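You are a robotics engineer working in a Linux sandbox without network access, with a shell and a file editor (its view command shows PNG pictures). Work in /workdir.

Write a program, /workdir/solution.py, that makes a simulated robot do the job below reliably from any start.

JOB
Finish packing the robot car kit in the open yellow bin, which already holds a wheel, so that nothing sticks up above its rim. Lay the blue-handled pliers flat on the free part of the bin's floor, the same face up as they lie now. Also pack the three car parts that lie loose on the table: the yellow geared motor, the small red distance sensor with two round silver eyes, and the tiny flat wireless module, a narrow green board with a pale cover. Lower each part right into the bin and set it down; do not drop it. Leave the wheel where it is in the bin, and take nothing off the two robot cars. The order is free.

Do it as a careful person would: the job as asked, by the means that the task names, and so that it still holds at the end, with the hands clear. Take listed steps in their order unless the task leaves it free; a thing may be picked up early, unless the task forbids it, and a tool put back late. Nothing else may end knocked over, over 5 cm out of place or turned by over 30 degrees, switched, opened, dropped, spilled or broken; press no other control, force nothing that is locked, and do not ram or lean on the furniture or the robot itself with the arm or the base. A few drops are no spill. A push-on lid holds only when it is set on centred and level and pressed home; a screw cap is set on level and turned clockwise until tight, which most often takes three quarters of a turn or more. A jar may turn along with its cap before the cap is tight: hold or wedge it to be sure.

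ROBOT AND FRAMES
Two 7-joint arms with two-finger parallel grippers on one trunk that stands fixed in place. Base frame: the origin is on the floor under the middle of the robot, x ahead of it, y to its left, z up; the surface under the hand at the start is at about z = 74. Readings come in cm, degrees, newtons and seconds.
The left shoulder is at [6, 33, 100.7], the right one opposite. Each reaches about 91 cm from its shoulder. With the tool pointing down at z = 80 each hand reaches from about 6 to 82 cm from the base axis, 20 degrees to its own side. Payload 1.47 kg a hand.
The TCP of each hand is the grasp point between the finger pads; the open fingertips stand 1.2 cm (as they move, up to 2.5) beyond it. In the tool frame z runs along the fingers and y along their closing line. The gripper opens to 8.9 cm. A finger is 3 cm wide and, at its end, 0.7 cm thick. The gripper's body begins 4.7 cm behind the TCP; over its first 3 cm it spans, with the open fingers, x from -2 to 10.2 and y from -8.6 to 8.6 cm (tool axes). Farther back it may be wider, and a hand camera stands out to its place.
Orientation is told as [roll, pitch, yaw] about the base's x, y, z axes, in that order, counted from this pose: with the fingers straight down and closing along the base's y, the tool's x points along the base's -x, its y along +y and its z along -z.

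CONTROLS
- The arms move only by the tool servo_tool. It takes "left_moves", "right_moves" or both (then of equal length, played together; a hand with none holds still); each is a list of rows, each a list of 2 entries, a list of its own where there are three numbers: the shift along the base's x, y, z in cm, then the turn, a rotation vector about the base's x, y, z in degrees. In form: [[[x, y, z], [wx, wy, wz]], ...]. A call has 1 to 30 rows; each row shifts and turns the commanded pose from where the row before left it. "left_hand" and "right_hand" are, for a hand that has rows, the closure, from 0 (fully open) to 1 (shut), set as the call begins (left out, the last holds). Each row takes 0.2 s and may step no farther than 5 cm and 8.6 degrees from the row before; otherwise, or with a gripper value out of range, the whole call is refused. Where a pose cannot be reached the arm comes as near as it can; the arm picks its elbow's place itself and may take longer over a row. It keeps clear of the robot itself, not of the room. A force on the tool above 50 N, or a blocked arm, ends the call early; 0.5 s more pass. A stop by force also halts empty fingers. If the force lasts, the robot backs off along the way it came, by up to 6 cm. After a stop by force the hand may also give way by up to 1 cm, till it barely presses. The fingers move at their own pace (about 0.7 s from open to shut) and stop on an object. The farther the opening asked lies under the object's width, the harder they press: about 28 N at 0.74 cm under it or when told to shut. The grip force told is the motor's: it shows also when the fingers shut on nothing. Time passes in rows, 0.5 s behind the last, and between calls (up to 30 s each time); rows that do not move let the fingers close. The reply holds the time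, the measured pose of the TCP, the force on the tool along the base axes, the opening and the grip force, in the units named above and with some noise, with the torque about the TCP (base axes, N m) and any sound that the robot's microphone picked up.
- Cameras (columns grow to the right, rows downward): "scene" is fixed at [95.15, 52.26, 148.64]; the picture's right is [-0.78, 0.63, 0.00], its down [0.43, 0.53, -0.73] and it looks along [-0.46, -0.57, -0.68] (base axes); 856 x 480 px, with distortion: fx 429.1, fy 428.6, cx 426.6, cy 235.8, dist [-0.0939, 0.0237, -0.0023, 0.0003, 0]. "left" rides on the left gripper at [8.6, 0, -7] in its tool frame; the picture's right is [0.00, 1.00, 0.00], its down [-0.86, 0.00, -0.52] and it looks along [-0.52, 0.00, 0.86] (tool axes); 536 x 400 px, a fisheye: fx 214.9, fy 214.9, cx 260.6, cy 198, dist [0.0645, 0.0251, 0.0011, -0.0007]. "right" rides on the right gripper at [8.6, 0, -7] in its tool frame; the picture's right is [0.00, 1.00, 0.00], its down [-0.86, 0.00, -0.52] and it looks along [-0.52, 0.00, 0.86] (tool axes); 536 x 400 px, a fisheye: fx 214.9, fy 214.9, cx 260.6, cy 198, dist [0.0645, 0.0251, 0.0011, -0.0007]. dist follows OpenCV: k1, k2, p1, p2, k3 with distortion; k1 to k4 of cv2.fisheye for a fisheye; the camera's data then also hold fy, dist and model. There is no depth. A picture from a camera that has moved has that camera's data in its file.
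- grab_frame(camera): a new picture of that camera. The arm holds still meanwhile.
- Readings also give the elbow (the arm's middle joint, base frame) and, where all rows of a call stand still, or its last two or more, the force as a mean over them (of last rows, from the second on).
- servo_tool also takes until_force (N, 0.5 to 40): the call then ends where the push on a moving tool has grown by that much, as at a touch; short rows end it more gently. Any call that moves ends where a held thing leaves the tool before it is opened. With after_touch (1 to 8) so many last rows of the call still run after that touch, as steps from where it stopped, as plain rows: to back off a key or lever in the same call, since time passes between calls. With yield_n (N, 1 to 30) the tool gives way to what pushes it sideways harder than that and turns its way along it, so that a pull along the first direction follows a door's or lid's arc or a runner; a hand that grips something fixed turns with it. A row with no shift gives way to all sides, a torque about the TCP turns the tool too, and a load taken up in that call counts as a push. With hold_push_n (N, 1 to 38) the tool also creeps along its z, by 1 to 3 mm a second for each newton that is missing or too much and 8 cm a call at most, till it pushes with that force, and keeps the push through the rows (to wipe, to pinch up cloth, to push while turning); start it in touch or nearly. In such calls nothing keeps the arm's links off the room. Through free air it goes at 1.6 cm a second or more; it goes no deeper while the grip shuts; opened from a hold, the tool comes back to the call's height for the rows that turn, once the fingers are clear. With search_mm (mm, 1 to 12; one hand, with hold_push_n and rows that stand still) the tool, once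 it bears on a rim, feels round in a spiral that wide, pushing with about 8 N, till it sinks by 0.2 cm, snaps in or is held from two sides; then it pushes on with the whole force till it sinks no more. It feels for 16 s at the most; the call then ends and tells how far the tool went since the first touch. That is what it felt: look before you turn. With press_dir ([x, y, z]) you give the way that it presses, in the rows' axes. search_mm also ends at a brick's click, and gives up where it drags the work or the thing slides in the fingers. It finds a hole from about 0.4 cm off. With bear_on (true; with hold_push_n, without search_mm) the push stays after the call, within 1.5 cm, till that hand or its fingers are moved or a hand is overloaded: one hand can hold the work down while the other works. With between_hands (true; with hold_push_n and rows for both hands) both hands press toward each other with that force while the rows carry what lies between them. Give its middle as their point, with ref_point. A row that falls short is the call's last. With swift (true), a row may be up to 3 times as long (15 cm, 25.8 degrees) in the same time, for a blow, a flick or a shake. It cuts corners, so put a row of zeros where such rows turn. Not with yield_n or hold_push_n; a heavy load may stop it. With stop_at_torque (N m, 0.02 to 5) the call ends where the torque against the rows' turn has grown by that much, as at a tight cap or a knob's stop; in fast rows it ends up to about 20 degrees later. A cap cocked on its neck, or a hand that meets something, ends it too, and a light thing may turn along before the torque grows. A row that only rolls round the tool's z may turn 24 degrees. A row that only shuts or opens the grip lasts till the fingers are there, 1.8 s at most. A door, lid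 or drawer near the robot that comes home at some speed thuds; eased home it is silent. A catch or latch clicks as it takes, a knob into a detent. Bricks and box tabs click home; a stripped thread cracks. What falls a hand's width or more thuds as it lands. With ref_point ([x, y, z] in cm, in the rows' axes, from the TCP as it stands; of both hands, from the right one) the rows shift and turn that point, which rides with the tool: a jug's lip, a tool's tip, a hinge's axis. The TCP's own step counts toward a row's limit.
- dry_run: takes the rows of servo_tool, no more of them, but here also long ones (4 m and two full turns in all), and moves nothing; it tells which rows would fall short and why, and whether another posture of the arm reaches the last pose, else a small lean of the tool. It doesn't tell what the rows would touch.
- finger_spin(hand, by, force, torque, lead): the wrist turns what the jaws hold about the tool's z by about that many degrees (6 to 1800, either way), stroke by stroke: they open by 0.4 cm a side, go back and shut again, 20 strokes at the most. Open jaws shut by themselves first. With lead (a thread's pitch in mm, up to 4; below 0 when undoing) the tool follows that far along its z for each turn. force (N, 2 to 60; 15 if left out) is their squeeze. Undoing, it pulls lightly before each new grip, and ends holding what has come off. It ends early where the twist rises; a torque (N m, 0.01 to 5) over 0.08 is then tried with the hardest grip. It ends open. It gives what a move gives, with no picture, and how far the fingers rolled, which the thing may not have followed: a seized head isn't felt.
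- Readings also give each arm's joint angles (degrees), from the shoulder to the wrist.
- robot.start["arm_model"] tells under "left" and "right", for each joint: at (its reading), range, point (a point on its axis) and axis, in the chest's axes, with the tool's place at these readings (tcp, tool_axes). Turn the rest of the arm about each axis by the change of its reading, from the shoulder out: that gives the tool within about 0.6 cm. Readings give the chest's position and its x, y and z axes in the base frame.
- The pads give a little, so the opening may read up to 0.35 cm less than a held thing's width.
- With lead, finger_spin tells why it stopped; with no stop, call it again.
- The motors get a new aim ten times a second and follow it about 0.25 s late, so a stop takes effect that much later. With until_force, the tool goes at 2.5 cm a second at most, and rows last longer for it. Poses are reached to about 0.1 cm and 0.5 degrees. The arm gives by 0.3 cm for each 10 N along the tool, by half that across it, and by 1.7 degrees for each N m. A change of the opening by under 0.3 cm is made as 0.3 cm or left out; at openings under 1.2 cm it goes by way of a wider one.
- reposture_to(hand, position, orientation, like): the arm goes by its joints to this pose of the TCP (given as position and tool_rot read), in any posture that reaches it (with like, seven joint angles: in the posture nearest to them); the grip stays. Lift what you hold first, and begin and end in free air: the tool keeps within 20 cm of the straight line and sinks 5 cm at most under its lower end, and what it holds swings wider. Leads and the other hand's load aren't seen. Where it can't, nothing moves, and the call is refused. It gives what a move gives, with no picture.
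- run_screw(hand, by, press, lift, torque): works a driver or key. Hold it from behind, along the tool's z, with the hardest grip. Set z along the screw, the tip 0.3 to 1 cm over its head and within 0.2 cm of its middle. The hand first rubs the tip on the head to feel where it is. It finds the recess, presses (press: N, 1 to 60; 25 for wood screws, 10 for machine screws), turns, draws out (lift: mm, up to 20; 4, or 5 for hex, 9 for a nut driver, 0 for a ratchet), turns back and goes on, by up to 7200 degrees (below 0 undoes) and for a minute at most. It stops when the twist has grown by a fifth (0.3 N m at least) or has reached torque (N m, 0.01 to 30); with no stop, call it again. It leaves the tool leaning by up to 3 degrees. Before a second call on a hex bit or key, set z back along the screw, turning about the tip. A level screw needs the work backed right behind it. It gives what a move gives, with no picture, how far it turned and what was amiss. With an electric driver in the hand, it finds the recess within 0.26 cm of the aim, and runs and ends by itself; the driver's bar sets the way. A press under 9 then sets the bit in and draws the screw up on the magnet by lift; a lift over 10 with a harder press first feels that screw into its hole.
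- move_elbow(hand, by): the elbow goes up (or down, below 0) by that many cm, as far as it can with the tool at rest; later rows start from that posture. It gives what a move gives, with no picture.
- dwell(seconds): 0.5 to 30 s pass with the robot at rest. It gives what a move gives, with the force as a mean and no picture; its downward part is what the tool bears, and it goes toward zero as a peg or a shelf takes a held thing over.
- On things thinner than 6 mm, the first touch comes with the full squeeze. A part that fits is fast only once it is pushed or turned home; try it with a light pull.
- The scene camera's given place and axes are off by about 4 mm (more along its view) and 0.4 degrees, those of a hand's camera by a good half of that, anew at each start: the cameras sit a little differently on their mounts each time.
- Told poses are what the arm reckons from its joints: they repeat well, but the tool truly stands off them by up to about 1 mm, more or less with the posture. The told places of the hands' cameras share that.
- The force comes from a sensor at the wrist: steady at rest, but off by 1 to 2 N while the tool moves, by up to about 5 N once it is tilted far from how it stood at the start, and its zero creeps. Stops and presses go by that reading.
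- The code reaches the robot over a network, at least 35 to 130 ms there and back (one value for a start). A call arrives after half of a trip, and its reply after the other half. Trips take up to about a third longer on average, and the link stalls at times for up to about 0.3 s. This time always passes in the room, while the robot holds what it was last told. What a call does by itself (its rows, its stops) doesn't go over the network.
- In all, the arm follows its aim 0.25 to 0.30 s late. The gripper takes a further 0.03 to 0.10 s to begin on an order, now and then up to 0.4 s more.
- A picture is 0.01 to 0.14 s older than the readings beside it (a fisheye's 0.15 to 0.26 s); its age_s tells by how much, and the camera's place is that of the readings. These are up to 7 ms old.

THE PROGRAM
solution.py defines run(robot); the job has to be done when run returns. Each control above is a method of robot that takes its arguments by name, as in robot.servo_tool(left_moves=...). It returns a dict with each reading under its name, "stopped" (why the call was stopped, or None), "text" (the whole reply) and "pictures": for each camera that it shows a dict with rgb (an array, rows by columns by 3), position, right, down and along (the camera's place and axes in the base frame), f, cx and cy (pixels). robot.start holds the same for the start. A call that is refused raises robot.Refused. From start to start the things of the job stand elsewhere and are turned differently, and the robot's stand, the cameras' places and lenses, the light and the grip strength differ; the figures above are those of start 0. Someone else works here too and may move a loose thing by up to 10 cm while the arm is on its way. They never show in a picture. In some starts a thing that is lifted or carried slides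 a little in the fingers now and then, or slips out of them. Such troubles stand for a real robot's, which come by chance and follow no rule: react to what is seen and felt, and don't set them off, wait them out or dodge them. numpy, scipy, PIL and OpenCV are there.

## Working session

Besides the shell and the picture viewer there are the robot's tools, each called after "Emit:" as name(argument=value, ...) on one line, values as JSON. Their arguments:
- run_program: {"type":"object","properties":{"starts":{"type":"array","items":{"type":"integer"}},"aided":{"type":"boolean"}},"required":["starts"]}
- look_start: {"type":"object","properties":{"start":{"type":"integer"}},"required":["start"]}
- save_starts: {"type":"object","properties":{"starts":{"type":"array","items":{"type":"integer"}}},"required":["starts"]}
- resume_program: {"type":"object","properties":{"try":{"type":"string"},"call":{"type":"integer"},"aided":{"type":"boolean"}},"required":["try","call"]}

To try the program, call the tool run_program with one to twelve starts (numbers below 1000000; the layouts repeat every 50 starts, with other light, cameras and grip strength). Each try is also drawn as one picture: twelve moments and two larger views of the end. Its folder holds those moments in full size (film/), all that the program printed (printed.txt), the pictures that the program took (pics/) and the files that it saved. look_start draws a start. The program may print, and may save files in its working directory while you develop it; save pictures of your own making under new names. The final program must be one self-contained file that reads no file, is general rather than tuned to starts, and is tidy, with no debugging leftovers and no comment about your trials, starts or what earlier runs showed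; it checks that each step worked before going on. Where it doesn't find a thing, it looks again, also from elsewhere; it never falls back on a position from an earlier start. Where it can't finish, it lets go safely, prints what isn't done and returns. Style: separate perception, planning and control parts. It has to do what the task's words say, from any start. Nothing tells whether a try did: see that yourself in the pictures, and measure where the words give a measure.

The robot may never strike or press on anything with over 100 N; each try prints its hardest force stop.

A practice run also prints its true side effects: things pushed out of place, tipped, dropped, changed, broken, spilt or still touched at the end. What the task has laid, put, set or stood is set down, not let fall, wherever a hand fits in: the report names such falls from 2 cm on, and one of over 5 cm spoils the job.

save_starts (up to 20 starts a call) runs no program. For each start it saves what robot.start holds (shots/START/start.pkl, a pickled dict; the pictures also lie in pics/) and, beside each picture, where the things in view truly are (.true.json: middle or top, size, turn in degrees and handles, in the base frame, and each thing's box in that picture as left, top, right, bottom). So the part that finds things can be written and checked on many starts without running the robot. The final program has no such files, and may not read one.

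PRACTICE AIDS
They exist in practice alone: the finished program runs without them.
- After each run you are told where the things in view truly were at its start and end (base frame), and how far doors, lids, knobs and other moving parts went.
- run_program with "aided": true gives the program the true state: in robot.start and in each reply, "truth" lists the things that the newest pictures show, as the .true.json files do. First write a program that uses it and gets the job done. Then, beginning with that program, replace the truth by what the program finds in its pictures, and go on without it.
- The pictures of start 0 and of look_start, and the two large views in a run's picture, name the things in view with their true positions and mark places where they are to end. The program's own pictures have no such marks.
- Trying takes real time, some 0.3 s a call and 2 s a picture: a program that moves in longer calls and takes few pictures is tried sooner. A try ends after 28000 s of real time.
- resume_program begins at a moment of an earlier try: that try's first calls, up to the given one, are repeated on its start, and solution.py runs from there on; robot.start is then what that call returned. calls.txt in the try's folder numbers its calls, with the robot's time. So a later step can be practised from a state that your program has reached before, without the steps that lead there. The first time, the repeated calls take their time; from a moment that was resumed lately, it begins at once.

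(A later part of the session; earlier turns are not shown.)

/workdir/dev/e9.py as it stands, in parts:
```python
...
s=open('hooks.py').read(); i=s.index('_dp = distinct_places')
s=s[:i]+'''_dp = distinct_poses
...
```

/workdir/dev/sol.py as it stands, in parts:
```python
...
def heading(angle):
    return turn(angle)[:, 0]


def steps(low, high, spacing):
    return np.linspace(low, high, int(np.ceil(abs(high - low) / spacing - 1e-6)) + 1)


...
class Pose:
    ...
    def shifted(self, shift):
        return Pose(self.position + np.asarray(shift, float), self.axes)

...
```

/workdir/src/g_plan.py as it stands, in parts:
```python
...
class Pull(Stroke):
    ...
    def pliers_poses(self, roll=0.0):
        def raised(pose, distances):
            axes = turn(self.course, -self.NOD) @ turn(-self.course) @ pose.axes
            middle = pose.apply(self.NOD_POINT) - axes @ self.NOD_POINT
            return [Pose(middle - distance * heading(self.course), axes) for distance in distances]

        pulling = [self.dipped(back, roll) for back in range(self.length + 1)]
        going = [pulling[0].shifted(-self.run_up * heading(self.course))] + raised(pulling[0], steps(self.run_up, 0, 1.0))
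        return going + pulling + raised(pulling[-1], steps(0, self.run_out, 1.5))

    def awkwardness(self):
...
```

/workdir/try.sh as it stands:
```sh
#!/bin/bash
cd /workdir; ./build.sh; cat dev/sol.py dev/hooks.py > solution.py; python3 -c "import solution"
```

```bash
cd /workdir; sed -n 380,720p src/h_control.py; cat dev/hooks.py
```

```text
        """A view of the held thing, and where that should be. Pliers that hang open would catch on things."""
        view, carried, free_side = arm.look(), arm.load.sighting(arm.pose), arm.load.site.free_side
        if free_side and not alike(handle_pose(view, carried.pose, free_side[1]), carried.pose, np.inf, 10.0):
            raise Setback("they have swung open")
        return view, carried

    def measure_load(self, arm):
        """Correct the place of the held thing in the fingers from a picture over the table."""
        view, carried = self.look_at_load(arm)
        found = self.matchers[carried.kind].refine([view], carried.pose)
        if found.score > self.SEEN:
            arm.load = replace(arm.load, held=arm.pose.inverse() @ found.pose)

    def measure_over_bin(self, arm):
        """Measure the bin afresh from just above it, and the held thing too if it has clearly slid."""
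        view, carried = self.look_at_load(arm)
        bin_pose = refit_bin(view, self.scene.bin_pose, carried)
        if bin_pose is None:
            raise Setback("the bin is not where it was")
        self.scene.bin_pose = bin_pose
        found = self.bin_matchers[carried.kind].refine([view], carried.pose)
        slide = found.pose.position - carried.pose.position
        if found.score > 0.65 and np.linalg.norm(slide) > 0.9:
            arm.load = replace(arm.load, held=arm.pose.inverse() @ carried.pose.shifted(slide))

    def see_in_bin(self, kind, views):
        """Enter where in the bin the views show a thing; tells whether they do."""
        scene = self.scene
        expected = scene.bin_pose @ scene.packed[kind] if kind in scene.packed else scene.bin_pose
        found = self.sightings(kind, views, expected)
        if not found or found[0].score < self.SEEN_IN_BIN:
            return False
        scene.packed[kind] = scene.bin_pose.inverse() @ found[0].pose
        return True

    def confirm(self, kind):
        """Look into the bin for a thing that has left the hand, and note what has to be taken up again."""
        scene, views = self.scene, []
        scene.loose.pop(kind, None)
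        for view in self.look_into_bin():
            views.append(view)
            if self.see_in_bin(kind, views):
                for other in [other for other in scene.packed if other is not kind]:
                    self.see_in_bin(other, views)
                if kind is PLIERS and not scene.lies_clear(kind):
                    scene.loose[kind] = Sighting(kind, scene.bin_pose @ scene.packed[kind], 1.0)
                return
        if kind in scene.packed:
            if self.note(self.sightings(kind, list(self.look_over(self.team.active))), kind.sure):
                del scene.packed[kind]
            else:
                print(f"{kind.name}: it was set down in the bin, but is not to be seen there")


class Packer:
    """Handles one thing at a time: picks it up, carries it and sets it down."""
    TRIES = 6
    HARMLESS_PUSH = 1.3

    def __init__(self, team, scout):
        self.team, self.scout, self.scene = team, scout, scout.scene
        self.shunned = {kind: [] for kind in KINDS}
        self.strokes = []

    @property
    def chains(self):
        return {name: arm.kinematics for name, arm in self.team.arms.items()}

    def plan(self, kind):
        """Plan a pick, looking at the thing's surroundings from more sides while they seem tight; None if they are."""
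        self.scout.locate(kind)
        place = self.scene.loose[kind].pose.position
        from_above, from_low = self.scout.look_around(place), self.scout.look_closely(place)
        for views, bearable in ((from_above, 1.2), (from_above, 1.2), (from_low, 4.0), (from_low, 4.0), ((), np.inf)):
            plan = plan_pick(self.scene, self.scene.loose[kind], self.chains, self.team.active.name, self.shunned[kind])
            if plan is not None and plan.strain + (plan.target is None) * REGRASP_COST <= bearable:
                return plan
            list(itertools.islice(views, 3))
        return None

    def close_in(self, arm, plan):
        """Bring the hand to the stand-off and return the thing's pose as seen from there."""
        grasp, kind = plan.grasp, plan.grasp.kind
        expected = self.scene.loose[kind].pose
        self.team.bring(arm, plan.entry, grasp.opening)
        arm.move(grasp.approach(expected)[0])
        view = arm.look()
        self.scene.guess(kind, expected)
        seen = self.scout.recognise(kind, [view], expected)
        thing = self.scene.loose[kind].pose
        if grasp.site.free_side:
            thing, expected = (handle_pose(view, pose, -grasp.site.free_side[1]) for pose in (thing, expected))
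        if not seen or not alike(thing, expected, 1.5, 15.0):
            raise Setback("it does not lie as it did")
        self.scout.map(view)
        if grasp_room(grasp, thing, self.scene.obstacle_field(kind)) < 0.1:
            raise Setback("the hand has no room there")
        return thing

    def pinch(self, arm, grasp, thing):
        """Go down until the fingertips touch the surface, then close on the thing and lift it a little.

        The pliers are heavy for one handle, so that is taken as deep as can be.
        """
        approach, tool = grasp.approach(thing), grasp.tool_pose(thing)
        try:
            arm.move(approach[0])
            arm.move(approach[-1], 0.5, until_force=5.0)
            touched = arm.feel_down(LAST_DESCENT + 1.0, 2.5)
            if not touched or arm.pose.position[2] > tool.position[2] + 0.3:
                raise Setback("the fingertips did not meet the surface where it should be")
            growth = (tip_reach(grasp.site.width) - tip_reach(grasp.opening)) * -tool.axes[2, 2]
            arm.servo([[[0.0, 0.0, max(growth, 0.0) + TIP_GAP * (grasp.kind is not PLIERS)], [0.0, 0.0, 0.0]]])
            arm.set_opening(0.0)
            if abs(arm.opening - grasp.site.width) > 0.55:
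                raise Setback(f"the fingers closed to {arm.opening:.1f} cm")
        except Setback:
            self.scene.guess(grasp.kind, thing)
            arm.set_opening(max(grasp.opening, arm.opening + RELEASE_PLAY))
            arm.travel(through([arm.pose, arm.pose.shifted(UP * LAST_DESCENT), approach[0]], 1.0))
            raise
        load = grasp.load(thing)
        held = arm.pose.inverse() @ tool @ load.held
        arm.load = replace(load, held=held.shifted([0, -held.apply(grasp.site.point)[1], 0]), width=arm.opening)
        del self.scene.loose[grasp.kind]
        self.scene.packed.pop(grasp.kind, None)
        raised = arm.pose.shifted(UP * 0.4)
        arm.travel(through([arm.pose, raised, lift_off(self.scene.obstacle_field(), arm.load, raised)], 1.0))

    def carry(self, arm, goal):
        poses = plan_carry(self.scene, arm.kinematics, arm.load, arm.pose, arm.joints, goal)
        if poses is not None:
            arm.travel(poses)
            return
        top = way_up(arm.kinematics, self.scene.obstacle_field(), goal, arm.points, SAFE_Z)
        if top is None:
            raise Setback("there is no clear way to carry it")
        self.team.rise(arm)
        arm.swing(top)
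        if arm.load.site.free_side:
            arm.travel(through([arm.pose, arm.load.cradled(top), top]))
        arm.move(goal, 3.0)

    def lower(self, arm, pose, depth):
        """Lower the load until it bears on something. If that is not near the pose, take it up again."""
        start = arm.pose
        touched = (arm.follow(blend(start, pose.shifted(UP * 1.2), 0.5), until_force=5.0)
                   or arm.feel_down(1.2 + depth, 3.0))
        if touched and arm.pose.position[2] < pose.position[2] + 1.3:
            return True
        arm.move(start, 2.0)
        return False

    def stow(self, arm, plan):
        """Carry the load into the bin, set it down and take the hand out."""
        self.carry(arm, over_bin(self.scene.bin_pose @ plan.target, arm.points))
        shunned = []
        for _ in range(3):
            self.scout.measure_over_bin(arm)
            target = plan_set_down(self.scene, arm.kinematics, arm.load, arm.pose, plan.level, shunned)
            if target is None:
                break
            pose = self.scene.bin_pose @ target
            if not alike(arm.pose, over_bin(pose, arm.points), 3.0, 20.0):
                self.carry(arm, over_bin(pose, arm.points))
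            arm.move(over_bin(pose, arm.points))
            if self.lower(arm, pose, plan.level + 0.8):
                sighting = arm.release(RELEASE_PLAY)
                self.scene.packed[sighting.kind] = self.scene.bin_pose.inverse() @ sighting.pose
                arm.move(over_bin(arm.pose, arm.points), 1.0)
                return
            shunned.append(target)
        raise Setback("it could not be set down in the bin")

    def put_on_table(self, arm, tools, suits=None):
        """Set the load down at an open place near one of the given tool poses, where it can be taken anew."""
        pose = open_place(self.scene, arm.kinematics, arm.load, tools, suits)
        if pose is None:
            raise Setback("there is no open place for it")
        self.carry(arm, pose.shifted(UP * 4.0))
        if not self.lower(arm, pose, 1.2):
            raise Setback("it did not come to rest on the table")
        sighting = arm.release(1.0 if arm.load.kind is PLIERS else 2.0)
        self.scene.guess(sighting.kind, sighting.pose)
        arm.move(arm.pose.shifted(UP * 0.5 - arm.pose.axes[:, 2] * STAND_OFF), 2.0)

    def let_go(self, arm, tool):
        """Get rid of the load without letting it fall: on the open table, turned as it lay or as it is held now,
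        else on whatever is below."""
        turned = turn(tool_angles(arm.pose.axes)[0] - tool_angles(tool.axes)[0]) @ tool.axes
        for near in (tool, Pose(arm.pose.position, turned)):
            if arm.load:
                with contextlib.suppress(Setback):
                    self.put_on_table(arm, [near])
        if arm.load:
            start = arm.pose
            arm.follow(blend(start, at_height(start, arm.points, TABLE_Z - 1.0), 0.3), until_force=3.0)
            arm.release(RELEASE_PLAY)
            arm.move(start, 2.0)

    def go_gently(self, arm, poses, place):
        """Go through poses in short steps, and back again if the clutter about the place starts to move along."""
        pushed = self.scout.watch(place)
        limit = max(self.HARMLESS_PUSH, pushed() + 0.4)
        way = [arm.pose] + through([arm.pose] + poses, 0.35)
        for index in range(1, len(way), 2):
            try:
                arm.travel(way[index:index + 2], until_force=6.0)
                if pushed() > limit:
                    raise Setback("they push the clutter along")
            except Setback:
                arm.travel(through([arm.pose] + way[index - 1::-1], 0.4))
                raise

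    def rake(self, arm, stroke):
        """Make a stroke with the held pliers. They give a little in the fingers as their jaws meet the table."""
        self.carry(arm, stroke.tool_poses(arm.load)[0].shifted(UP * 2.5))
        self.scout.measure_load(arm)
        tools = stroke.tool_poses(arm.load)
        start = tools[0]
        arm.move(start.shifted(UP * 1.5))
        arm.follow(blend(arm.pose, start.shifted(-0.6 * UP), 0.15), until_force=4.0)
        lift = UP * (arm.pose.position[2] + 0.12 - start.position[2])
        self.strokes.append(stroke)
        self.scene.guess(stroke.thing.kind, stroke.thing.pose)
        try:
            self.go_gently(arm, [tool.shifted(lift) for tool in tools], stroke.thing.pose.position)
            self.scene.guess(stroke.thing.kind, stroke.track[-1])
        finally:
            arm.move(arm.pose.shifted(UP * 2.0))

    def handle(self, plan, use):
        """Pick a thing up and use it; tells whether that worked. If it is still held then, it goes on the table."""
        arm, kind = self.team.arms[plan.hand], plan.grasp.kind
        before, worked = self.scene.loose[kind], True
        try:
            self.pinch(arm, plan.grasp, self.close_in(arm, plan))
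            use(arm)
        except Setback as setback:
            print(f"{kind.name}: {setback}")
            worked = False
            if alike(self.scene.loose.get(kind, before).pose, before.pose, 1.5, 15.0):
                self.shunned[kind].append(plan.grasp)
        if arm.load:
            self.let_go(arm, plan.grasp.tool_pose(before.pose))
        if kind in self.scene.packed or kind not in self.scene.loose:
            self.scout.confirm(kind)
        return worked

    def take(self, plan):
        """One go at a thing, which ends in the bin or at a better place on the table."""
        self.handle(plan, lambda arm: plan.target and self.stow(arm, plan))

    def pack_neighbours(self, kind):
        """Pack the parts that lie near a thing, as far as the hand has room at them."""
        place = self.scene.loose[kind].pose.position
        for other, sighting in list(self.scene.loose.items()):
            if other not in (kind, PLIERS) and np.linalg.norm(sighting.pose.position - place) < 25:
                plan = self.plan(other)
                if plan is not None:
                    self.take(plan)

    def lay_ready(self, pick, course):
        """Lay the pliers, shut, about along a course at a place where a pick has room and is within reach."""
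        def suits(pliers):
            return (grasp_room(pick.grasp, pliers, obstacles) > 1.5
                    and way_in(self.chains[pick.hand], obstacles, pick.grasp, pliers) is not None)

        def lay(arm):
            poses = [Pose(place, turn(course + swing)) for swing in (0, 25, -25, 50, -50)]
            self.put_on_table(arm, [pose @ arm.load.held.inverse() for pose in poses], suits)

        plan = self.plan(PLIERS)
        if plan is not None:
            place, obstacles = self.scene.loose[PLIERS].pose.position, self.scene.obstacle_field(PLIERS)
            self.handle(plan, lay)

    def make_room(self, kind):
        """A plan to pick a thing up. While the hand has no room at it, it is raked out with the pliers."""
        for _ in range(self.TRIES):
            plan = self.plan(kind)
            if plan is not None:
                return plan
            pushed = self.scout.watch(self.scene.loose[kind].pose.position)
            if kind is PLIERS or PLIERS in self.scene.packed or pushed() > self.HARMLESS_PUSH + 1.0:
                break
            self.pack_neighbours(kind)
            self.scout.locate(PLIERS)
            sighting = self.scene.loose[kind]
            self.scout.look_level(sighting.pose.position)
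            pick, stroke = plan_rake(self.scene, sighting, self.chains, self.shunned[PLIERS], self.strokes)
            if pick is None:
                break
            if pick.entry is None or not self.handle(pick, functools.partial(self.rake, stroke=stroke)):
                self.lay_ready(pick, stroke.course)
        raise DeadEnd("there is no room for the hand at it")

    def pack(self, kind):
        self.take(self.make_room(kind))
        return self.scene.done(kind)

    def persist(self, step, kind):
        """Repeat a step until it tells that it is done, or the thing is packed."""
        for _ in range(self.TRIES):
            try:
                if self.scene.done(kind) or step(kind):
                    return
            except Setback as setback:
                print(f"{kind.name}: {setback}")
                if isinstance(setback, DeadEnd):
                    return

    def pack_all(self):
        """The pliers may be needed as a rake, so the parts that go in after them are checked for room first."""
        for kind in KINDS[KINDS.index(PLIERS) + 1:]:
            self.persist(self.make_room, kind)
        for kind in KINDS:
            self.persist(self.pack, kind)


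def run(robot):
    team = Team(robot)
    scout = Scout(team)
    try:
        scout.survey()
        Packer(team, scout).pack_all()
    except Setback as setback:
        print(f"Stopped: {setback}")
    team.withdraw()
    left = [kind.name for kind in KINDS if not (scout.scene and scout.scene.done(kind))]
    print("Not done: " + ", ".join(left) if left else "Everything is packed.")


# ---------------- DEV HOOKS ----------------
import builtins as _bi, pickle as _pk, time as _tm
np.set_printoptions(precision=2, suppress=True, linewidth=170)
_T = {}
_N = [0]
_L = [None, 0]
_t0 = _tm.process_time()
def _log(*a):
    with open('log.txt', 'a') as f: _bi.print('[%3.0f|%d]' % (_L[0].readings['t'], _L[1]), *a, file=f)
def print(*a): _log('!!', *a)
_call = Link.call
def _lcall(self, control, **k):
    _L[0] = self; _L[1] += 1
    r = _call(self, control, **k)
    if r and 'as much as was asked' not in r: _log('STOP', control, r[:160])
    return r
Link.call = _lcall
def _true(kind):
    t = _T.get(kind.name)
    if t is None: return None
    x, y = t['centre'][:2]
    if kind.name == 'pliers':
        p = np.array([x, y, 0]) + 0.78 * heading(t['yaw'] + 90); x, y = p[:2]
    return Pose(np.array([x, y, t['centre'][2]]), turn(t['yaw'] + {MOTOR: 90, SENSOR: 3, MODULE: -14}.get(kind, 0)))
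def _cmp(kind, pose):
    t = _true(kind)
    return '' if t is None else 'err %s %.0f tilt %s/%.0f' % (pose.position - t.position, wrap(bearing(pose.axes[:, 0]) - bearing(t.axes[:, 0])), _T[kind.name]['tilt'], np.degrees(np.arccos(np.clip(pose.axes[2, 2], -1, 1))))
def _picture(self):
    self.call("dwell", seconds=0.5)
    r = self.link.robot.grab_frame(camera=self.name); _L[1] += 1
    if r.get('truth'): _T.clear()
    for t in r.get('truth') or []:
        if 'centre' in t: _T[t['name']] = t
    p = r['pictures'][self.name]
    ld = self.load and dict(kind=self.load.kind.name, held=(self.load.held.position, self.load.held.axes), site=self.load.site.point)
    sc = _SC[0] and dict(bin=(_SC[0].bin_pose.position, _SC[0].bin_pose.axes), packed={k.name: (v.position, v.axes) for k, v in _SC[0].packed.items()})
    _pk.dump(dict(p, hand=self.name, tool=(self.pose.position, self.pose.axes), w=self.opening, truth=r.get('truth'), stage=_STAGE[-1], load=ld, scene=sc), open('v%03d.pkl' % _N[0], 'wb')); _N[0] += 1
    if self.load: _log('  held #%d w %.2f' % (_N[0] - 1, self.opening), _cmp(self.load.kind, self.pose @ self.load.held))
    return p, self.pose, self.opening
Arm.picture = _picture
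_STAGE = ['']
_SC = [None]
def _wrap(cls, name, after=None):
    if not hasattr(cls, name): return
    f = getattr(cls, name)
    def g(self, *a, **k):
        _STAGE.append(name)
        try: r = f(self, *a, **k)
        finally: _STAGE.pop()
        if after:
            m = after(self, r, *a, **k)
            if m is not None: _log(name, m)
        return r
    setattr(cls, name, g)
def _plan(self, p, *a):
    if p is None: return None
    g = p.grasp
    return '%s %s site %s flip %d skew %d tilt %d lean %d play %.1f strain %.2f cost %.2f lvl %.1f -> %s%s' % (g.kind.name[:6], p.hand, np.array(g.site.point[:2] + (g.site.width,)), g.flip, g.skew, g.tilt, g.lean, g.play, p.strain, p.cost, p.level, 'FETCH' if p.target is None else '%s %s' % (p.target.position[:2], tool_angles(p.target.axes)), '')
def _binerr(self):
    _SC[0] = self.scene
    b = self.scene.bin_pose; t = _T.get('parts bin')
    return '%s %.1f %s' % (b.position[:2], bearing(b.axes[:, 0]), '' if t is None else 'true %s %s' % (t['centre'][:2], t['yaw']))
def _loose(s, k): return '%.2f %s' % (s.scene.loose[k].score, s.scene.loose[k].pose.position[:2]) if k in s.scene.loose else '-'
def _packed(s, k): return _cmp(k, s.scene.bin_pose @ s.scene.packed[k]) + ' at %s' % s.scene.packed[k].position if k in s.scene.packed else 'not packed'
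_wrap(Scout, 'survey', lambda s, r: _binerr(s) + ' wheel %s ' % s.scene.wheel + ' | '.join(k.name[:4] + ' ' + _loose(s, k) for k in KINDS))
_wrap(Packer, 'plan', _plan)
_locate = Scout.locate
def _loc(s, k):
    n = _N[0]; _STAGE.append('search')
    try: _locate(s, k)
    finally:
        _STAGE.pop()
        if _N[0] > n: _log('search #%d-%d' % (n, _N[0] - 1), _loose(s, k))
Scout.locate = _loc
_wrap(Scout, 'measure_load', lambda s, r, arm: _cmp(arm.load.kind, arm.pose @ arm.load.held))
_wrap(Packer, 'close_in', lambda s, r, arm, p: '#%d %.2f %s' % (_N[0] - 1, s.scene.loose[p.grasp.kind].score, _cmp(p.grasp.kind, r)))
def _pinch(s, r, arm, g, thing):
    ob = s.scene.obstacle_field(); c = clearance(ob, [arm.pose], arm.points)
    if c < 0.6: _log('!! tight lift %.2f intr %.1f' % (c, intrusion(ob, headroom(ob), through([g.tool_pose(thing), arm.pose], 0.5), arm.points)))
    return 'w %.2f held %s' % (arm.opening, arm.load.held.position)
_wrap(Packer, 'pinch', _pinch)
_wu = way_up
def way_up(k, ob, pose, points, h):
    r = _wu(k, ob, pose, points, h)
    if r is None and _STAGE[-1] not in ('plan', '', 'search', 'look_level', 'search_edges', 'search_hollows'): _log('!! no way up in', _STAGE[-1], '%.2f' % clearance(ob, [pose], points))
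    return r
_wrap(Packer, 'carry', lambda s, r, arm, *a: 'w %.2f q %s elbow z %.0f' % (arm.opening, arm.reading('joint angles').round(), arm.reading('elbow')[2]))
_mob = Scout.measure_over_bin
def _mob2(s, arm):
    h = arm.load.held; _mob(s, arm); _log('measure_bin', _binerr(s))
    if arm.load.held is not h: _log('!! load corrected by', arm.load.held.position - h.position, angle_between(arm.load.held.axes, h.axes))
Scout.measure_over_bin = _mob2
_wrap(Packer, 'lower', lambda s, r, arm, pose, *a, **k: '%s early %.2f at %s %s F %s w %.2f' % (r, _Z[0] - pose.position[2], (s.scene.bin_pose.inverse() @ pose).position, tool_angles(pose.axes).round(), arm.reading('force'), arm.opening))
_wrap(Packer, 'stow')
_wrap(Scout, 'confirm', lambda s, r, k: '#%d %s %s bin %s' % (_N[0] - 1, s.scene.done(k), _packed(s, k), _binerr(s)))
_wrap(Packer, 'put_on_table', lambda *a: '')
_wrap(Packer, 'let_go', lambda *a: '')
_wrap(Packer, 'lay_ready', lambda s, r, g, c: _log('!! LAID READY', g.hand, g.grasp.site.point[1], g.grasp.tilt, c, _loose(s, PLIERS)))

import gzip as _gz
_init = Setback.__init__
def _dump(name):
    if _SC[0] is not None:
        s = _SC[0]; P = lambda p: (p.position, p.axes)
        arms = _TEAM[0].arms
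        d = dict(bin=P(s.bin_pose), wheel=s.wheel, solid=np.packbits(s.clutter.solid), table=s.clutter.table, loose={k.name: P(v.pose) for k, v in s.loose.items()},
                 packed={k.name: P(v) for k, v in s.packed.items()}, readings={k: v for k, v in _L[0].readings.items() if k != 'pictures'},
                 start={k: v for k, v in _L[0].robot.start.items() if k != 'pictures'},
                 loads={n: (a.load.kind.name, a.load.kind.sites.index(a.load.site), P(a.load.held), a.load.width, a.load.up) for n, a in arms.items() if a.load})
        _pk.dump(d, _gz.open('%s%03d.gz' % (name, _L[1]), 'wb'))
def _sinit(self, *a):
    _init(self, *a); _dump('scene')
    _log('  setback', str(self)[:60], 'in', _STAGE[-1])
Setback.__init__ = _sinit
_TEAM = [None]
_wrap(Team, '__init__', lambda s, *a: _TEAM.__setitem__(0, s))

_Z = [0]
_servo = Arm.servo
def _sv(self, rows, **o):
    r = _servo(self, rows, **o)
    if 'until_force' in o: _Z[0] = self.pose.position[2]
    return r
Arm.servo = _sv

_S = []
_shift = Watch.shift
def _sh(self, p):
    r = _shift(self, p); _S.append(r); _L[1] += 1; return r
Watch.shift = _sh
_rake = Packer.rake
def _wrake(self, arm, stroke):
    s = stroke; _S.clear()
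    _log('!! RAKE %s u%.0f tilt %.0f %s %s from %s to %s' % (arm.name[0], arm.load.site.point[0], tool_angles(s.tool_poses(arm.load)[0].axes)[1], type(s).__name__, [v for v in vars(s).values() if isinstance(v, (int, float))], s.track[0].position[:2].round(1), s.track[-1].position[:2].round(1)))
    try: return _rake(self, arm, s)
    finally:
        _log('pushes', np.round(_S, 1)); m = max(_S + [0])
        _log('!! car moved max %.1f end %.1f' % (m, self.scout.watch(s.thing.pose.position)())); arm.picture()
Packer.rake = _wrake

_pr = plan_rake
def plan_rake(scene, sighting, *a):
    _dump('rake'); _log('plan_rake', _cmp(sighting.kind, sighting.pose), 'at', (sighting.pose.position - scene.bin_pose.position)[:2]); return _pr(scene, sighting, *a)
_wrap(Scout, 'look_level', lambda s, r, p: '%s %d #%d' % ((p - s.scene.bin_pose.position)[:2].round(), len(r), _N[0] - 1))
_wrap(Scout, 'search_edges', lambda s, r, *a: '%s #%d' % (r, _N[0] - 1))
_wrap(Scout, 'search_hollows', lambda s, r, *a: '%s #%d' % (r, _N[0] - 1))
_dp = distinct_poses
def distinct_poses(F):
    P = _dp(F); _log('candidates #%d' % (_N[0] - 1), ['%.2f %s' % (next(f.score for f in F if f.pose is p), (p.position - _SC[0].bin_pose.position)[:2].round()) for p in P[:6]]); return P
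_wrap(Matcher, 'comb', lambda s, r, *a: ['%.2f' % f.score for f in r[:2]])
```

```bash
cd /workdir; python3 - <<'E'
p='src/g_plan.py'; s=open(p).read()
old="""        going = [pulling[0].shifted(-self.run_up * heading(self.course))] + raised(pulling[0], steps(self.run_up, 0, 1.0))
        return going + pulling + raised(pulling[-1], steps(0, self.run_out, 1.5))
"""
new="""        start = pulling[0].shifted(-self.run_up * heading(self.course))
        going = [start] + raised(pulling[0], steps(self.run_up, 0, 1.0))
        return going + pulling + raised(pulling[-1], steps(0, self.run_out, 1.5))
"""
assert old in s
open(p,'w').write(s.replace(old,new))
E
awk 'length>120 {print FILENAME": "FNR}' src/*.py; ./try.sh; cd dev; cat rk3.py; time python3 rk3.py 068_start90 068_start98 068_start87 068_start51 068_start128 071_start140 071_start147 071_start148 2>&1 | tail -40
```

```text
from rk import *
import rk
def scene(name):
    sc=load_scene(name+'*/rake*.gz')[0]; return sc
import os; sol.KSTAND=float(os.environ.get("K",10))
if __name__=='__main__':
  for name in sys.argv[1:]:
    sc=scene(name); m=sc.loose[MODULE]; t=time.time()
    print(name,(m.pose.position-sc.bin_pose.position)[:2])
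    rs=rated_strokes(sc,m,[]); seen=[]
    for c,s in rs:
        if any(s.same_way(o) for o in seen): continue
        seen.append(s); print('    %.1f %s: %s'%(c,desc(s),judge(sc,s)))
        if len(seen)>=4: break
    pick,s=plan_rake(sc,m,K,[],[])
    if pick:
        ld=pick.grasp.load(sc.loose[PLIERS].pose); hp=np.vstack([q.apply(hand_points(1.4)) for q in s.tool_poses(ld)])
        print('  => %s u%.0f/%d tilt %d %s: %s | hand %.1f  %.0fs'%(pick.hand,pick.grasp.site.point[0],np.sign(pick.grasp.site.point[1]),pick.grasp.tilt,desc(s),judge(sc,s,s.ROLL*ld.site.free_side[1]),min(truth(sc,hp).values()),time.time()-t),flush=True)
    else: print('  => none')
068_start98 [50.92  8.78]
    28.4 Pull [-20, 15, 8, 13, 6]: free
    28.9 Pull [5, 15, 8, 13, 6]: caster 0.2
    39.7 Pull [25, 18, 8, 15, 6]: caster -0.8 mod -0.6
    73.6 Pull [45, 18, 8, 16, 6]: nose -0.0 caster -0.8 loop -0.1 mod -0.8
  => left u-3/1 tilt 48 Pull [-5, 12, 8, 13, 6]: nose 0.3 caster 0.3 | hand 0.8  55s
068_start87 [53.98  9.01]
    85.1 Pull [-20, 18, 8, 15, 6]: free
    110.5 Pull [0, 18, 8, 16, 6]: nose -0.0 caster -0.1
  => right u-5/1 tilt 61 Pull [-15, 18, 8, 16, 6]: nose -0.3 | hand 2.1  26s
068_start51 [48.66 -0.57]
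    14.5 Sweep [50, 15, -1, 6.2, 40, 17, 6]: free
    14.9 Pull [-5, 18, 8, 11, 6]: loop -0.1
    15.2 Pull [15, 18, 8, 10, 6]: loop -0.1
    16.2 Pull [50, 18, 8, 7, 6]: loop -0.1
  => left u-3/-1 tilt 20 Pull [-5, 18, 8, 11, 6]: loop -0.1 | hand 2.0  14s
068_start128 [50.34 -1.13]
    15.0 Pull [20, 18, 8, 9, 9]: loop -0.1
    15.3 Pull [0, 18, 8, 11, 6]: loop -0.1
    17.5 Pull [45, 15, 8, 9, 6]: free
    17.7 Sweep [40, 15, -1, 6.2, 40, 15, 6]: loop 0.3
  => left u-3/-1 tilt 20 Pull [0, 18, 8, 11, 6]: loop -0.1 | hand 1.9  22s
071_start140 [50.92  0.99]
    20.2 Pull [25, 18, 8, 11, 18]: loop -0.1
    21.6 Pull [50, 18, 8, 10, 6]: loop -0.1
    24.1 Pull [5, 18, 8, 13, 6]: loop -0.1
    33.0 Sweep [60, 9, 1, 6.2, 40, 9, 8]: caster -0.4 loop 0.1
  => left u-3/1 tilt -30 Pull [25, 15, 8, 11, 6]: loop -0.1 | hand 1.6  13s
071_start147 [52.22  8.56]
    27.4 Pull [-25, 18, 8, 13, 6]: free
    32.0 Pull [-5, 15, 8, 13, 6]: free
    47.5 Pull [15, 18, 8, 14, 6]: caster -0.8 mod -0.7
    92.6 Pull [35, 18, 8, 17, 6]: nose -0.1 caster -0.8 mod -0.8
  => left u-3/1 tilt 61 Pull [-10, 15, 8, 13, 6]: nose 0.2 | hand 1.3  18s
071_start148 [50.98  8.98]
    19.2 Pull [-20, 15, 8, 13, 6]: free
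    23.7 Pull [0, 12, 8, 13, 6]: free
    51.5 Pull [20, 18, 8, 14, 6]: caster -0.6 mod 0.1
    69.7 Sweep [10, 12, -1, 6.2, 60, 13, 14]: caster -0.8
  => left u-3/1 tilt 55 Pull [-5, 12, 8, 13, 6]: nose 0.3 | hand 1.0  30s
real	3m12.657s
user	3m16.511s
sys	0m1.089s
```

Emit:
run_program(starts=[190,197,198,437,401,428])

```text
start 190: the program ran to its end; ended at 1587 s after 919 calls; force stops 0; side effects: none; picture: runs/073_start190/film.png
truly, at the start (base frame, cm): pliers middle [50.1, 9.8, 74.8], turned -149.0 degrees; parts bin top [31.0, 15.0, 74.4], turned 0.0 degrees; wireless module middle [81.6, 16.1, 74.3], turned 103.0 degrees; parts bin middle [31.0, 15.0, 80.2], turned 0.0 degrees; geared motor middle [36.5, -25.3, 75.1], turned 125.0 degrees; distance sensor middle [64.5, 12.3, 74.9], turned -13.0 degrees; spare wheel middle [34.4, 20.5, 75.6], turned -90.0 degrees; marker pen middle [48.0, 31.0, 74.9], turned -70.0 degrees; cross screwdriver middle [47.5, 48.0, 75.5], turned -78.0 degrees; empty tape core middle [48.5, -10.5, 74.9], turned -90.0 degrees; tester plunger middle [52.5, -17.3, 75.9], slid to -0.0 (shut 0.0, open 0.8); insulating tape middle [54.0, -4.0, 74.9], turned -90.0 degrees; battery tester middle [52.5, -21.5, 75.3], turned -90.0 degrees
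truly, at the end (base frame, cm): pliers middle [27.4, 13.6, 75.2], turned -85.0 degrees; parts bin top [31.0, 15.0, 74.4], turned 0.0 degrees; wireless module middle [31.9, 6.9, 74.9], turned 166.0 degrees; parts bin middle [31.0, 15.0, 80.2], turned 0.0 degrees; geared motor middle [34.3, 14.1, 75.5], turned 90.0 degrees; distance sensor middle [34.7, 10.7, 75.3], turned -5.0 degrees; sponge middle [38.5, -59.0, 75.6]; cross screwdriver middle [47.5, 48.0, 75.5], turned -78.0 degrees; alkaline battery middle [50.5, -45.4, 75.1], turned 0.0 degrees; rechargeable battery middle [50.5, -40.0, 75.1], turned 0.0 degrees; alkaline battery middle [51.1, -42.7, 75.1], turned 0.0 degrees; blue battery tray middle [50.5, -40.0, 75.1], turned -90.0 degrees; rechargeable battery middle [51.1, -37.3, 75.1], turned 0.0 degrees; spare wheel middle [34.4, 20.5, 75.6], turned -90.0 degrees; rechargeable battery middle [50.5, -34.6, 75.1], turned 0.0 degrees; marker pen middle [48.0, 31.0, 74.9], turned -70.0 degrees
truly, parts that move: tester plunger slides from 0 (shut) to 8 (open) mm: -0 at the start, -0 to -0 on the way, -0 at the end; test wheel turns from 0 (shut) to 360 (open) degrees: -0 at the start, -0 to -0 on the way, -0 at the end; voltage dial turns from 0 (shut) to 270 (open) degrees: 0 at the start, 0 to 0 on the way, 0 at the end; supply switch turns from -12 (shut) to 12 (open) degrees: -12 at the start, -12 to -12 on the way, -12 at the end; station switch turns from -12 (shut) to 12 (open) degrees: -12 at the start, -12 to -12 on the way, -12 at the end; temperature dial turns from 0 (shut) to 270 (open) degrees: 0 at the start, 0 to 0 on the way, 0 at the end; run button slides from 0 (shut) to 2 (open) mm: -0 at the start, -0 to -0 on the way, -0 at the end;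 upload button slides from 0 (shut) to 1 (open) mm: -0 at the start, -0 to -0 on the way, -0 at the end

start 197: the program ran to its end; ended at 1419 s after 732 calls; force stops 0; side effects: none; picture: runs/073_start197/film.png
truly, at the start (base frame, cm): pliers middle [57.7, 13.3, 74.8], turned -2.0 degrees; parts bin top [36.0, 10.0, 74.4], turned 0.0 degrees; wireless module middle [87.3, 18.6, 74.3], turned -76.0 degrees; parts bin middle [36.0, 10.0, 80.2], turned 0.0 degrees; geared motor middle [36.9, -15.9, 75.1], turned -96.0 degrees; distance sensor middle [72.2, 8.3, 74.9], turned -46.0 degrees; spare wheel middle [39.4, 15.5, 75.6], turned -90.0 degrees; marker pen middle [53.0, 26.0, 74.9], turned -70.0 degrees; cross screwdriver middle [52.5, 43.0, 75.5], turned -78.0 degrees; empty tape core middle [53.5, -15.5, 74.9], turned -90.0 degrees
truly, at the end (base frame, cm): pliers middle [32.5, 8.4, 75.2], turned -83.0 degrees; parts bin top [36.0, 10.0, 74.4], turned 0.0 degrees; wireless module middle [38.4, 1.6, 74.7], turned -92.0 degrees; parts bin middle [36.0, 10.0, 80.2], turned 0.0 degrees; geared motor middle [39.0, 9.5, 75.5], turned 90.0 degrees; distance sensor middle [39.7, 5.8, 75.3], turned -4.0 degrees; sponge middle [43.5, -64.0, 75.6]; cross screwdriver middle [52.5, 43.0, 75.5], turned -78.0 degrees; rechargeable battery middle [55.5, -45.0, 75.1], turned 0.0 degrees; alkaline battery middle [55.5, -50.4, 75.1], turned 0.0 degrees; rechargeable battery middle [55.5, -39.6, 75.1], turned 0.0 degrees; alkaline battery middle [56.1, -47.7, 75.1], turned 0.0 degrees; blue battery tray middle [55.5, -45.0, 75.1], turned -90.0 degrees; rechargeable battery middle [56.1, -42.3, 75.1], turned 0.0 degrees
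truly, parts that move: kitchen scale tare button slides from 0 (shut) to 2 (open) mm: -0 at the start, -0 to -0 on the way, -0 at the end; tester plunger slides from 0 (shut) to 8 (open) mm: -0 at the start, -0 to -0 on the way, -0 at the end; test wheel turns from 0 (shut) to 360 (open) degrees: -0 at the start, -0 to -0 on the way, -0 at the end; voltage dial turns from 0 (shut) to 270 (open) degrees: 0 at the start, 0 to 0 on the way, 0 at the end; supply switch turns from -12 (shut) to 12 (open) degrees: -12 at the start, -12 to -12 on the way, -12 at the end; upload button slides from 0 (shut) to 1 (open) mm: -0 at the start, -0 to -0 on the way, -0 at the end; caster fork turns from 0 (shut) to 360 (open) degrees: -0.3 at the start, -0.3 to -0.3 on the way, -0.3 at the end; drive wheel turns from 0 (shut) to 360 (open) degrees: -0 at the start, -0 to -0 on the way, -0 at the end

start 198: the program ran to its end; ended at 1010 s after 563 calls; force stops 0; side effects: none; picture: runs/073_start198/film.png
truly, at the start (base frame, cm): pliers middle [52.8, 9.0, 74.8], turned 178.0 degrees; parts bin top [31.0, 15.0, 74.4], turned 0.0 degrees; wireless module middle [81.8, 24.3, 74.3], turned -10.0 degrees; parts bin middle [31.0, 15.0, 80.2], turned 0.0 degrees; geared motor middle [37.2, -6.6, 75.1], turned -135.0 degrees; distance sensor middle [62.1, -18.5, 74.9], turned -79.0 degrees; empty tape core middle [48.5, -10.5, 74.9], turned -90.0 degrees; spare wheel middle [34.4, 20.5, 75.6], turned -90.0 degrees; tester plunger middle [52.5, -17.3, 75.9], slid to -0.0 (shut 0.0, open 0.8); insulating tape middle [54.0, -4.0, 74.9], turned -90.0 degrees; battery tester middle [52.5, -21.5, 75.3], turned -90.0 degrees; marker pen middle [48.0,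 31.0, 74.9], turned -70.0 degrees; rechargeable battery middle [50.5, -34.6, 75.1], turned 0.0 degrees
truly, at the end (base frame, cm): pliers middle [27.2, 13.3, 75.2], turned -85.0 degrees; parts bin top [31.0, 15.0, 74.4], turned 0.0 degrees; wireless module middle [34.1, 7.0, 74.7], turned -26.0 degrees; parts bin middle [31.0, 15.0, 80.2], turned 0.0 degrees; geared motor middle [34.0, 14.4, 75.5], turned -90.0 degrees; distance sensor middle [33.7, 10.3, 75.3], turned 165.0 degrees; sponge middle [38.5, -59.0, 75.6]; cross screwdriver middle [47.5, 48.0, 75.5], turned -78.0 degrees; alkaline battery middle [50.5, -45.4, 75.1], turned 0.0 degrees; rechargeable battery middle [50.5, -40.0, 75.1], turned 0.0 degrees; alkaline battery middle [51.1, -42.7, 75.1], turned 0.0 degrees; blue battery tray middle [50.5, -40.0, 75.1], turned -90.0 degrees; rechargeable battery middle [51.1, -37.3, 75.1], turned 0.0 degrees; spare wheel middle [34.4, 20.5, 75.6], turned -90.0 degrees; rechargeable battery middle [50.5, -34.6, 75.1], turned 0.0 degrees; marker pen middle [48.0, 31.0, 74.9], turned -70.0 degrees
truly, parts that move: tester plunger slides from 0 (shut) to 8 (open) mm: -0 at the start, -0 to -0 on the way, -0 at the end; test wheel turns from 0 (shut) to 360 (open) degrees: -0 at the start, -0 to -0 on the way, -0 at the end; voltage dial turns from 0 (shut) to 270 (open) degrees: 0 at the start, 0 to 0 on the way, 0 at the end; supply switch turns from -12 (shut) to 12 (open) degrees: -12 at the start, -12 to -12 on the way, -12 at the end; station switch turns from -12 (shut) to 12 (open) degrees: -12 at the start, -12 to -12 on the way, -12 at the end; temperature dial turns from 0 (shut) to 270 (open) degrees: 0 at the start, 0 to 0 on the way, 0 at the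 end; run button slides from 0 (shut) to 2 (open) mm: -0 at the start, -0 to -0 on the way, -0 at the end; caster wheel turns from 0 (shut) to 360 (open) degrees: 2.8 at the start, 2.8 to 2.9 on the way, 2.9 at the end

start 437: the program ran to its end; ended at 1165 s after 467 calls; force stops 0; side effects: none; picture: runs/073_start437/film.png
truly, at the start (base frame, cm): pliers middle [55.9, 9.6, 74.8], turned -85.0 degrees; parts bin top [31.0, -5.0, 74.4], turned 0.0 degrees; wireless module middle [84.8, 4.0, 74.3], turned 28.0 degrees; parts bin middle [31.0, -5.0, 80.2], turned 0.0 degrees; geared motor middle [45.8, -22.5, 75.1], turned -58.0 degrees; distance sensor middle [64.9, -23.4, 74.9], turned 157.0 degrees; empty tape core middle [48.5, -30.5, 74.9], turned -90.0 degrees; tester plunger middle [52.5, -37.3, 75.9], slid to -0.0 (shut 0.0, open 0.8); insulating tape middle [54.0, -24.0, 74.9], turned -90.0 degrees; battery tester middle [52.5, -41.5, 75.3], turned -90.0 degrees; spare wheel middle [34.4, 0.5, 75.6], turned -90.0 degrees; marker pen middle [48.0, 11.0, 74.9], turned -70.0 degrees; jumper wire middle [77.1, -27.5, 86.1]
truly, at the end (base frame, cm): pliers middle [34.7, 13.4, 74.8], turned 17.0 degrees; wireless module middle [83.0, 4.0, 74.3], turned 37.0 degrees; parts bin middle [31.0, -5.0, 80.2], turned 0.0 degrees; geared motor middle [45.8, -22.5, 75.1], turned -58.0 degrees; distance sensor middle [64.9, -23.4, 74.9], turned 157.0 degrees; spare wheel middle [34.4, 0.5, 75.6], turned -90.0 degrees; kitchen scale tare button middle [27.4, 53.5, 75.9], slid to -0.0 (shut 0.0, open 0.2); kitchen scale middle [36.0, 59.0, 74.9], turned -90.0 degrees; marker pen middle [48.0, 11.0, 74.9], turned -70.0 degrees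; cross screwdriver middle [47.5, 28.0, 75.5], turned -78.0 degrees; alkaline battery middle [53.0, 45.5, 75.1], turned -12.0 degrees; grey recycling tray middle [52.5, 44.0, 75.1], turned -90.0 degrees
truly, parts that move: tester plunger slides from 0 (shut) to 8 (open) mm: -0 at the start, -0 to -0 on the way, -0 at the end; kitchen scale tare button slides from 0 (shut) to 2 (open) mm: -0 at the start, -0 to -0 on the way, -0 at the end; test wheel turns from 0 (shut) to 360 (open) degrees: -0 at the start, -0 to -0 on the way, -0 at the end; upload button slides from 0 (shut) to 1 (open) mm: -0 at the start, -0 to -0 on the way, -0 at the end; drive wheel turns from 0 (shut) to 360 (open) degrees: -0 at the start, -0 to -0 on the way, -0 at the end; caster fork turns from 0 (shut) to 360 (open) degrees: -0.3 at the start, -0.3 to -0.3 on the way, -0.3 at the end; caster wheel turns from 0 (shut) to 360 (open) degrees: 2.8 at the start, 2.8 to 3.3 on the way, 3.3 at the end

start 401: the program ran to its end; ended at 657 s after 366 calls; force stops 0; side effects: none; picture: runs/073_start401/film.png
truly, at the start (base frame, cm): pliers middle [55.8, 16.2, 74.8], turned 180.0 degrees; parts bin top [31.0, 15.0, 74.4], turned 0.0 degrees; wireless module middle [79.6, 14.2, 74.3], turned 12.0 degrees; parts bin middle [31.0, 15.0, 80.2], turned 0.0 degrees; geared motor middle [37.5, -11.6, 75.1], turned 157.0 degrees; distance sensor middle [61.4, 0.4, 74.9], turned 161.0 degrees; empty tape core middle [48.5, -10.5, 74.9], turned -90.0 degrees; insulating tape middle [54.0, -4.0, 74.9], turned -90.0 degrees; tester plunger middle [52.5, -17.3, 75.9], slid to -0.0 (shut 0.0, open 0.8); jumper wire middle [77.1, -7.5, 86.1]; spare wheel middle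 [34.4, 20.5, 75.6], turned -90.0 degrees; battery tester middle [52.5, -21.5, 75.3], turned -90.0 degrees; jumper wire middle [77.5, -7.8, 85.4]; jumper wire middle [78.8, -7.5, 86.9]; jumper wire middle [78.9, -7.9, 86.4]; jumper wire middle [78.2, -8.2, 85.3]
truly, at the end (base frame, cm): pliers middle [27.5, 13.1, 75.2], turned -85.0 degrees; parts bin top [31.0, 15.0, 74.4], turned 0.0 degrees; wireless module middle [33.0, 7.1, 74.7], turned 75.0 degrees; parts bin middle [31.0, 15.0, 80.2], turned 0.0 degrees; geared motor middle [34.6, 14.3, 75.5], turned 90.0 degrees; distance sensor middle [34.6, 10.8, 75.3], turned -4.0 degrees; sponge middle [38.5, -59.0, 75.6]; cross screwdriver middle [47.5, 48.0, 75.5], turned -78.0 degrees; alkaline battery middle [50.5, -45.4, 75.1], turned 0.0 degrees; rechargeable battery middle [50.5, -40.0, 75.1], turned 0.0 degrees; alkaline battery middle [51.1, -42.7, 75.1], turned 0.0 degrees; blue battery tray middle [50.5, -40.0, 75.1], turned -90.0 degrees; rechargeable battery middle [51.1, -37.3, 75.1], turned 0.0 degrees; spare wheel middle [34.4, 20.5, 75.6], turned -90.0 degrees; rechargeable battery middle [50.5, -34.6, 75.1], turned 0.0 degrees; marker pen middle [48.0, 31.0, 74.9], turned -70.0 degrees
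truly, parts that move: tester plunger slides from 0 (shut) to 8 (open) mm: -0 at the start, -0 to -0 on the way, -0 at the end; test wheel turns from 0 (shut) to 360 (open) degrees: -0 at the start, -0 to -0 on the way, -0 at the end; voltage dial turns from 0 (shut) to 270 (open) degrees: 0 at the start, 0 to 0 on the way, 0 at the end; supply switch turns from -12 (shut) to 12 (open) degrees: -12 at the start, -12 to -12 on the way, -12 at the end; station switch turns from -12 (shut) to 12 (open) degrees: -12 at the start, -12 to -12 on the way, -12 at the end; temperature dial turns from 0 (shut) to 270 (open) degrees: 0 at the start, 0 to 0 on the way, 0 at the end; run button slides from 0 (shut) to 2 (open) mm: -0 at the start, -0 to -0 on the way, -0 at the end; upload button slides from 0 (shut) to 1 (open) mm: -0 at the start, -0 to -0 on the way, -0 at the end

start 428: the program ran to its end; ended at 1091 s after 682 calls; force stops 0; side effects: none; picture: runs/073_start428/film.png
truly, at the start (base frame, cm): pliers middle [50.8, 11.9, 74.8], turned -20.0 degrees; parts bin top [31.0, 15.0, 74.4], turned 0.0 degrees; wireless module middle [81.0, 13.6, 74.3], turned -91.0 degrees; parts bin middle [31.0, 15.0, 80.2], turned 0.0 degrees; geared motor middle [28.2, -22.1, 75.1], turned 11.0 degrees; distance sensor middle [64.0, 11.7, 74.9], turned 145.0 degrees; spare wheel middle [34.4, 20.5, 75.6], turned -90.0 degrees; marker pen middle [48.0, 31.0, 74.9], turned -70.0 degrees; empty tape core middle [48.5, -10.5, 74.9], turned -90.0 degrees; cross screwdriver middle [47.5, 48.0, 75.5], turned -78.0 degrees; tester plunger middle [52.5, -17.3, 75.9], slid to -0.0 (shut 0.0, open 0.8); insulating tape middle [54.0, -4.0, 74.9],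 turned -90.0 degrees; battery tester middle [52.5, -21.5, 75.3], turned -90.0 degrees
truly, at the end (base frame, cm): pliers middle [27.4, 13.3, 75.2], turned -85.0 degrees; parts bin top [31.0, 15.0, 74.4], turned 0.0 degrees; wireless module middle [33.8, 6.7, 74.7], turned 75.0 degrees; parts bin middle [31.0, 15.0, 80.2], turned 0.0 degrees; geared motor middle [34.4, 14.2, 75.5], turned 79.0 degrees; distance sensor middle [34.9, 10.8, 75.3], turned -4.0 degrees; sponge middle [38.5, -59.0, 75.6]; cross screwdriver middle [47.5, 48.0, 75.5], turned -78.0 degrees; alkaline battery middle [50.5, -45.4, 75.1], turned 0.0 degrees; rechargeable battery middle [50.5, -40.0, 75.1], turned 0.0 degrees; alkaline battery middle [51.1, -42.7, 75.1], turned 0.0 degrees; blue battery tray middle [50.5, -40.0, 75.1], turned -90.0 degrees; spare wheel middle [34.4, 20.5, 75.6], turned -90.0 degrees; rechargeable battery middle [51.1, -37.3, 75.1], turned 0.0 degrees; rechargeable battery middle [50.5, -34.6, 75.1], turned 0.0 degrees; marker pen middle [48.0, 31.0, 74.9], turned -70.0 degrees
truly, parts that move: tester plunger slides from 0 (shut) to 8 (open) mm: -0 at the start, -0 to -0 on the way, -0 at the end; test wheel turns from 0 (shut) to 360 (open) degrees: -0 at the start, -0 to -0 on the way, -0 at the end; voltage dial turns from 0 (shut) to 270 (open) degrees: 0 at the start, 0 to 0 on the way, 0 at the end; supply switch turns from -12 (shut) to 12 (open) degrees: -12 at the start, -12 to -12 on the way, -12 at the end; station switch turns from -12 (shut) to 12 (open) degrees: -12 at the start, -12 to -12 on the way, -12 at the end; temperature dial turns from 0 (shut) to 270 (open) degrees: 0 at the start, 0 to 0 on the way, 0 at the end; caster wheel turns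 from 0 (shut) to 360 (open) degrees: 2.8 at the start, -0 to 8.4 on the way, 8.4 at the end; caster fork turns from 0 (shut) to 360 (open) degrees: 0 at the start, -0.7 to 0 on the way, 0 at the end
```

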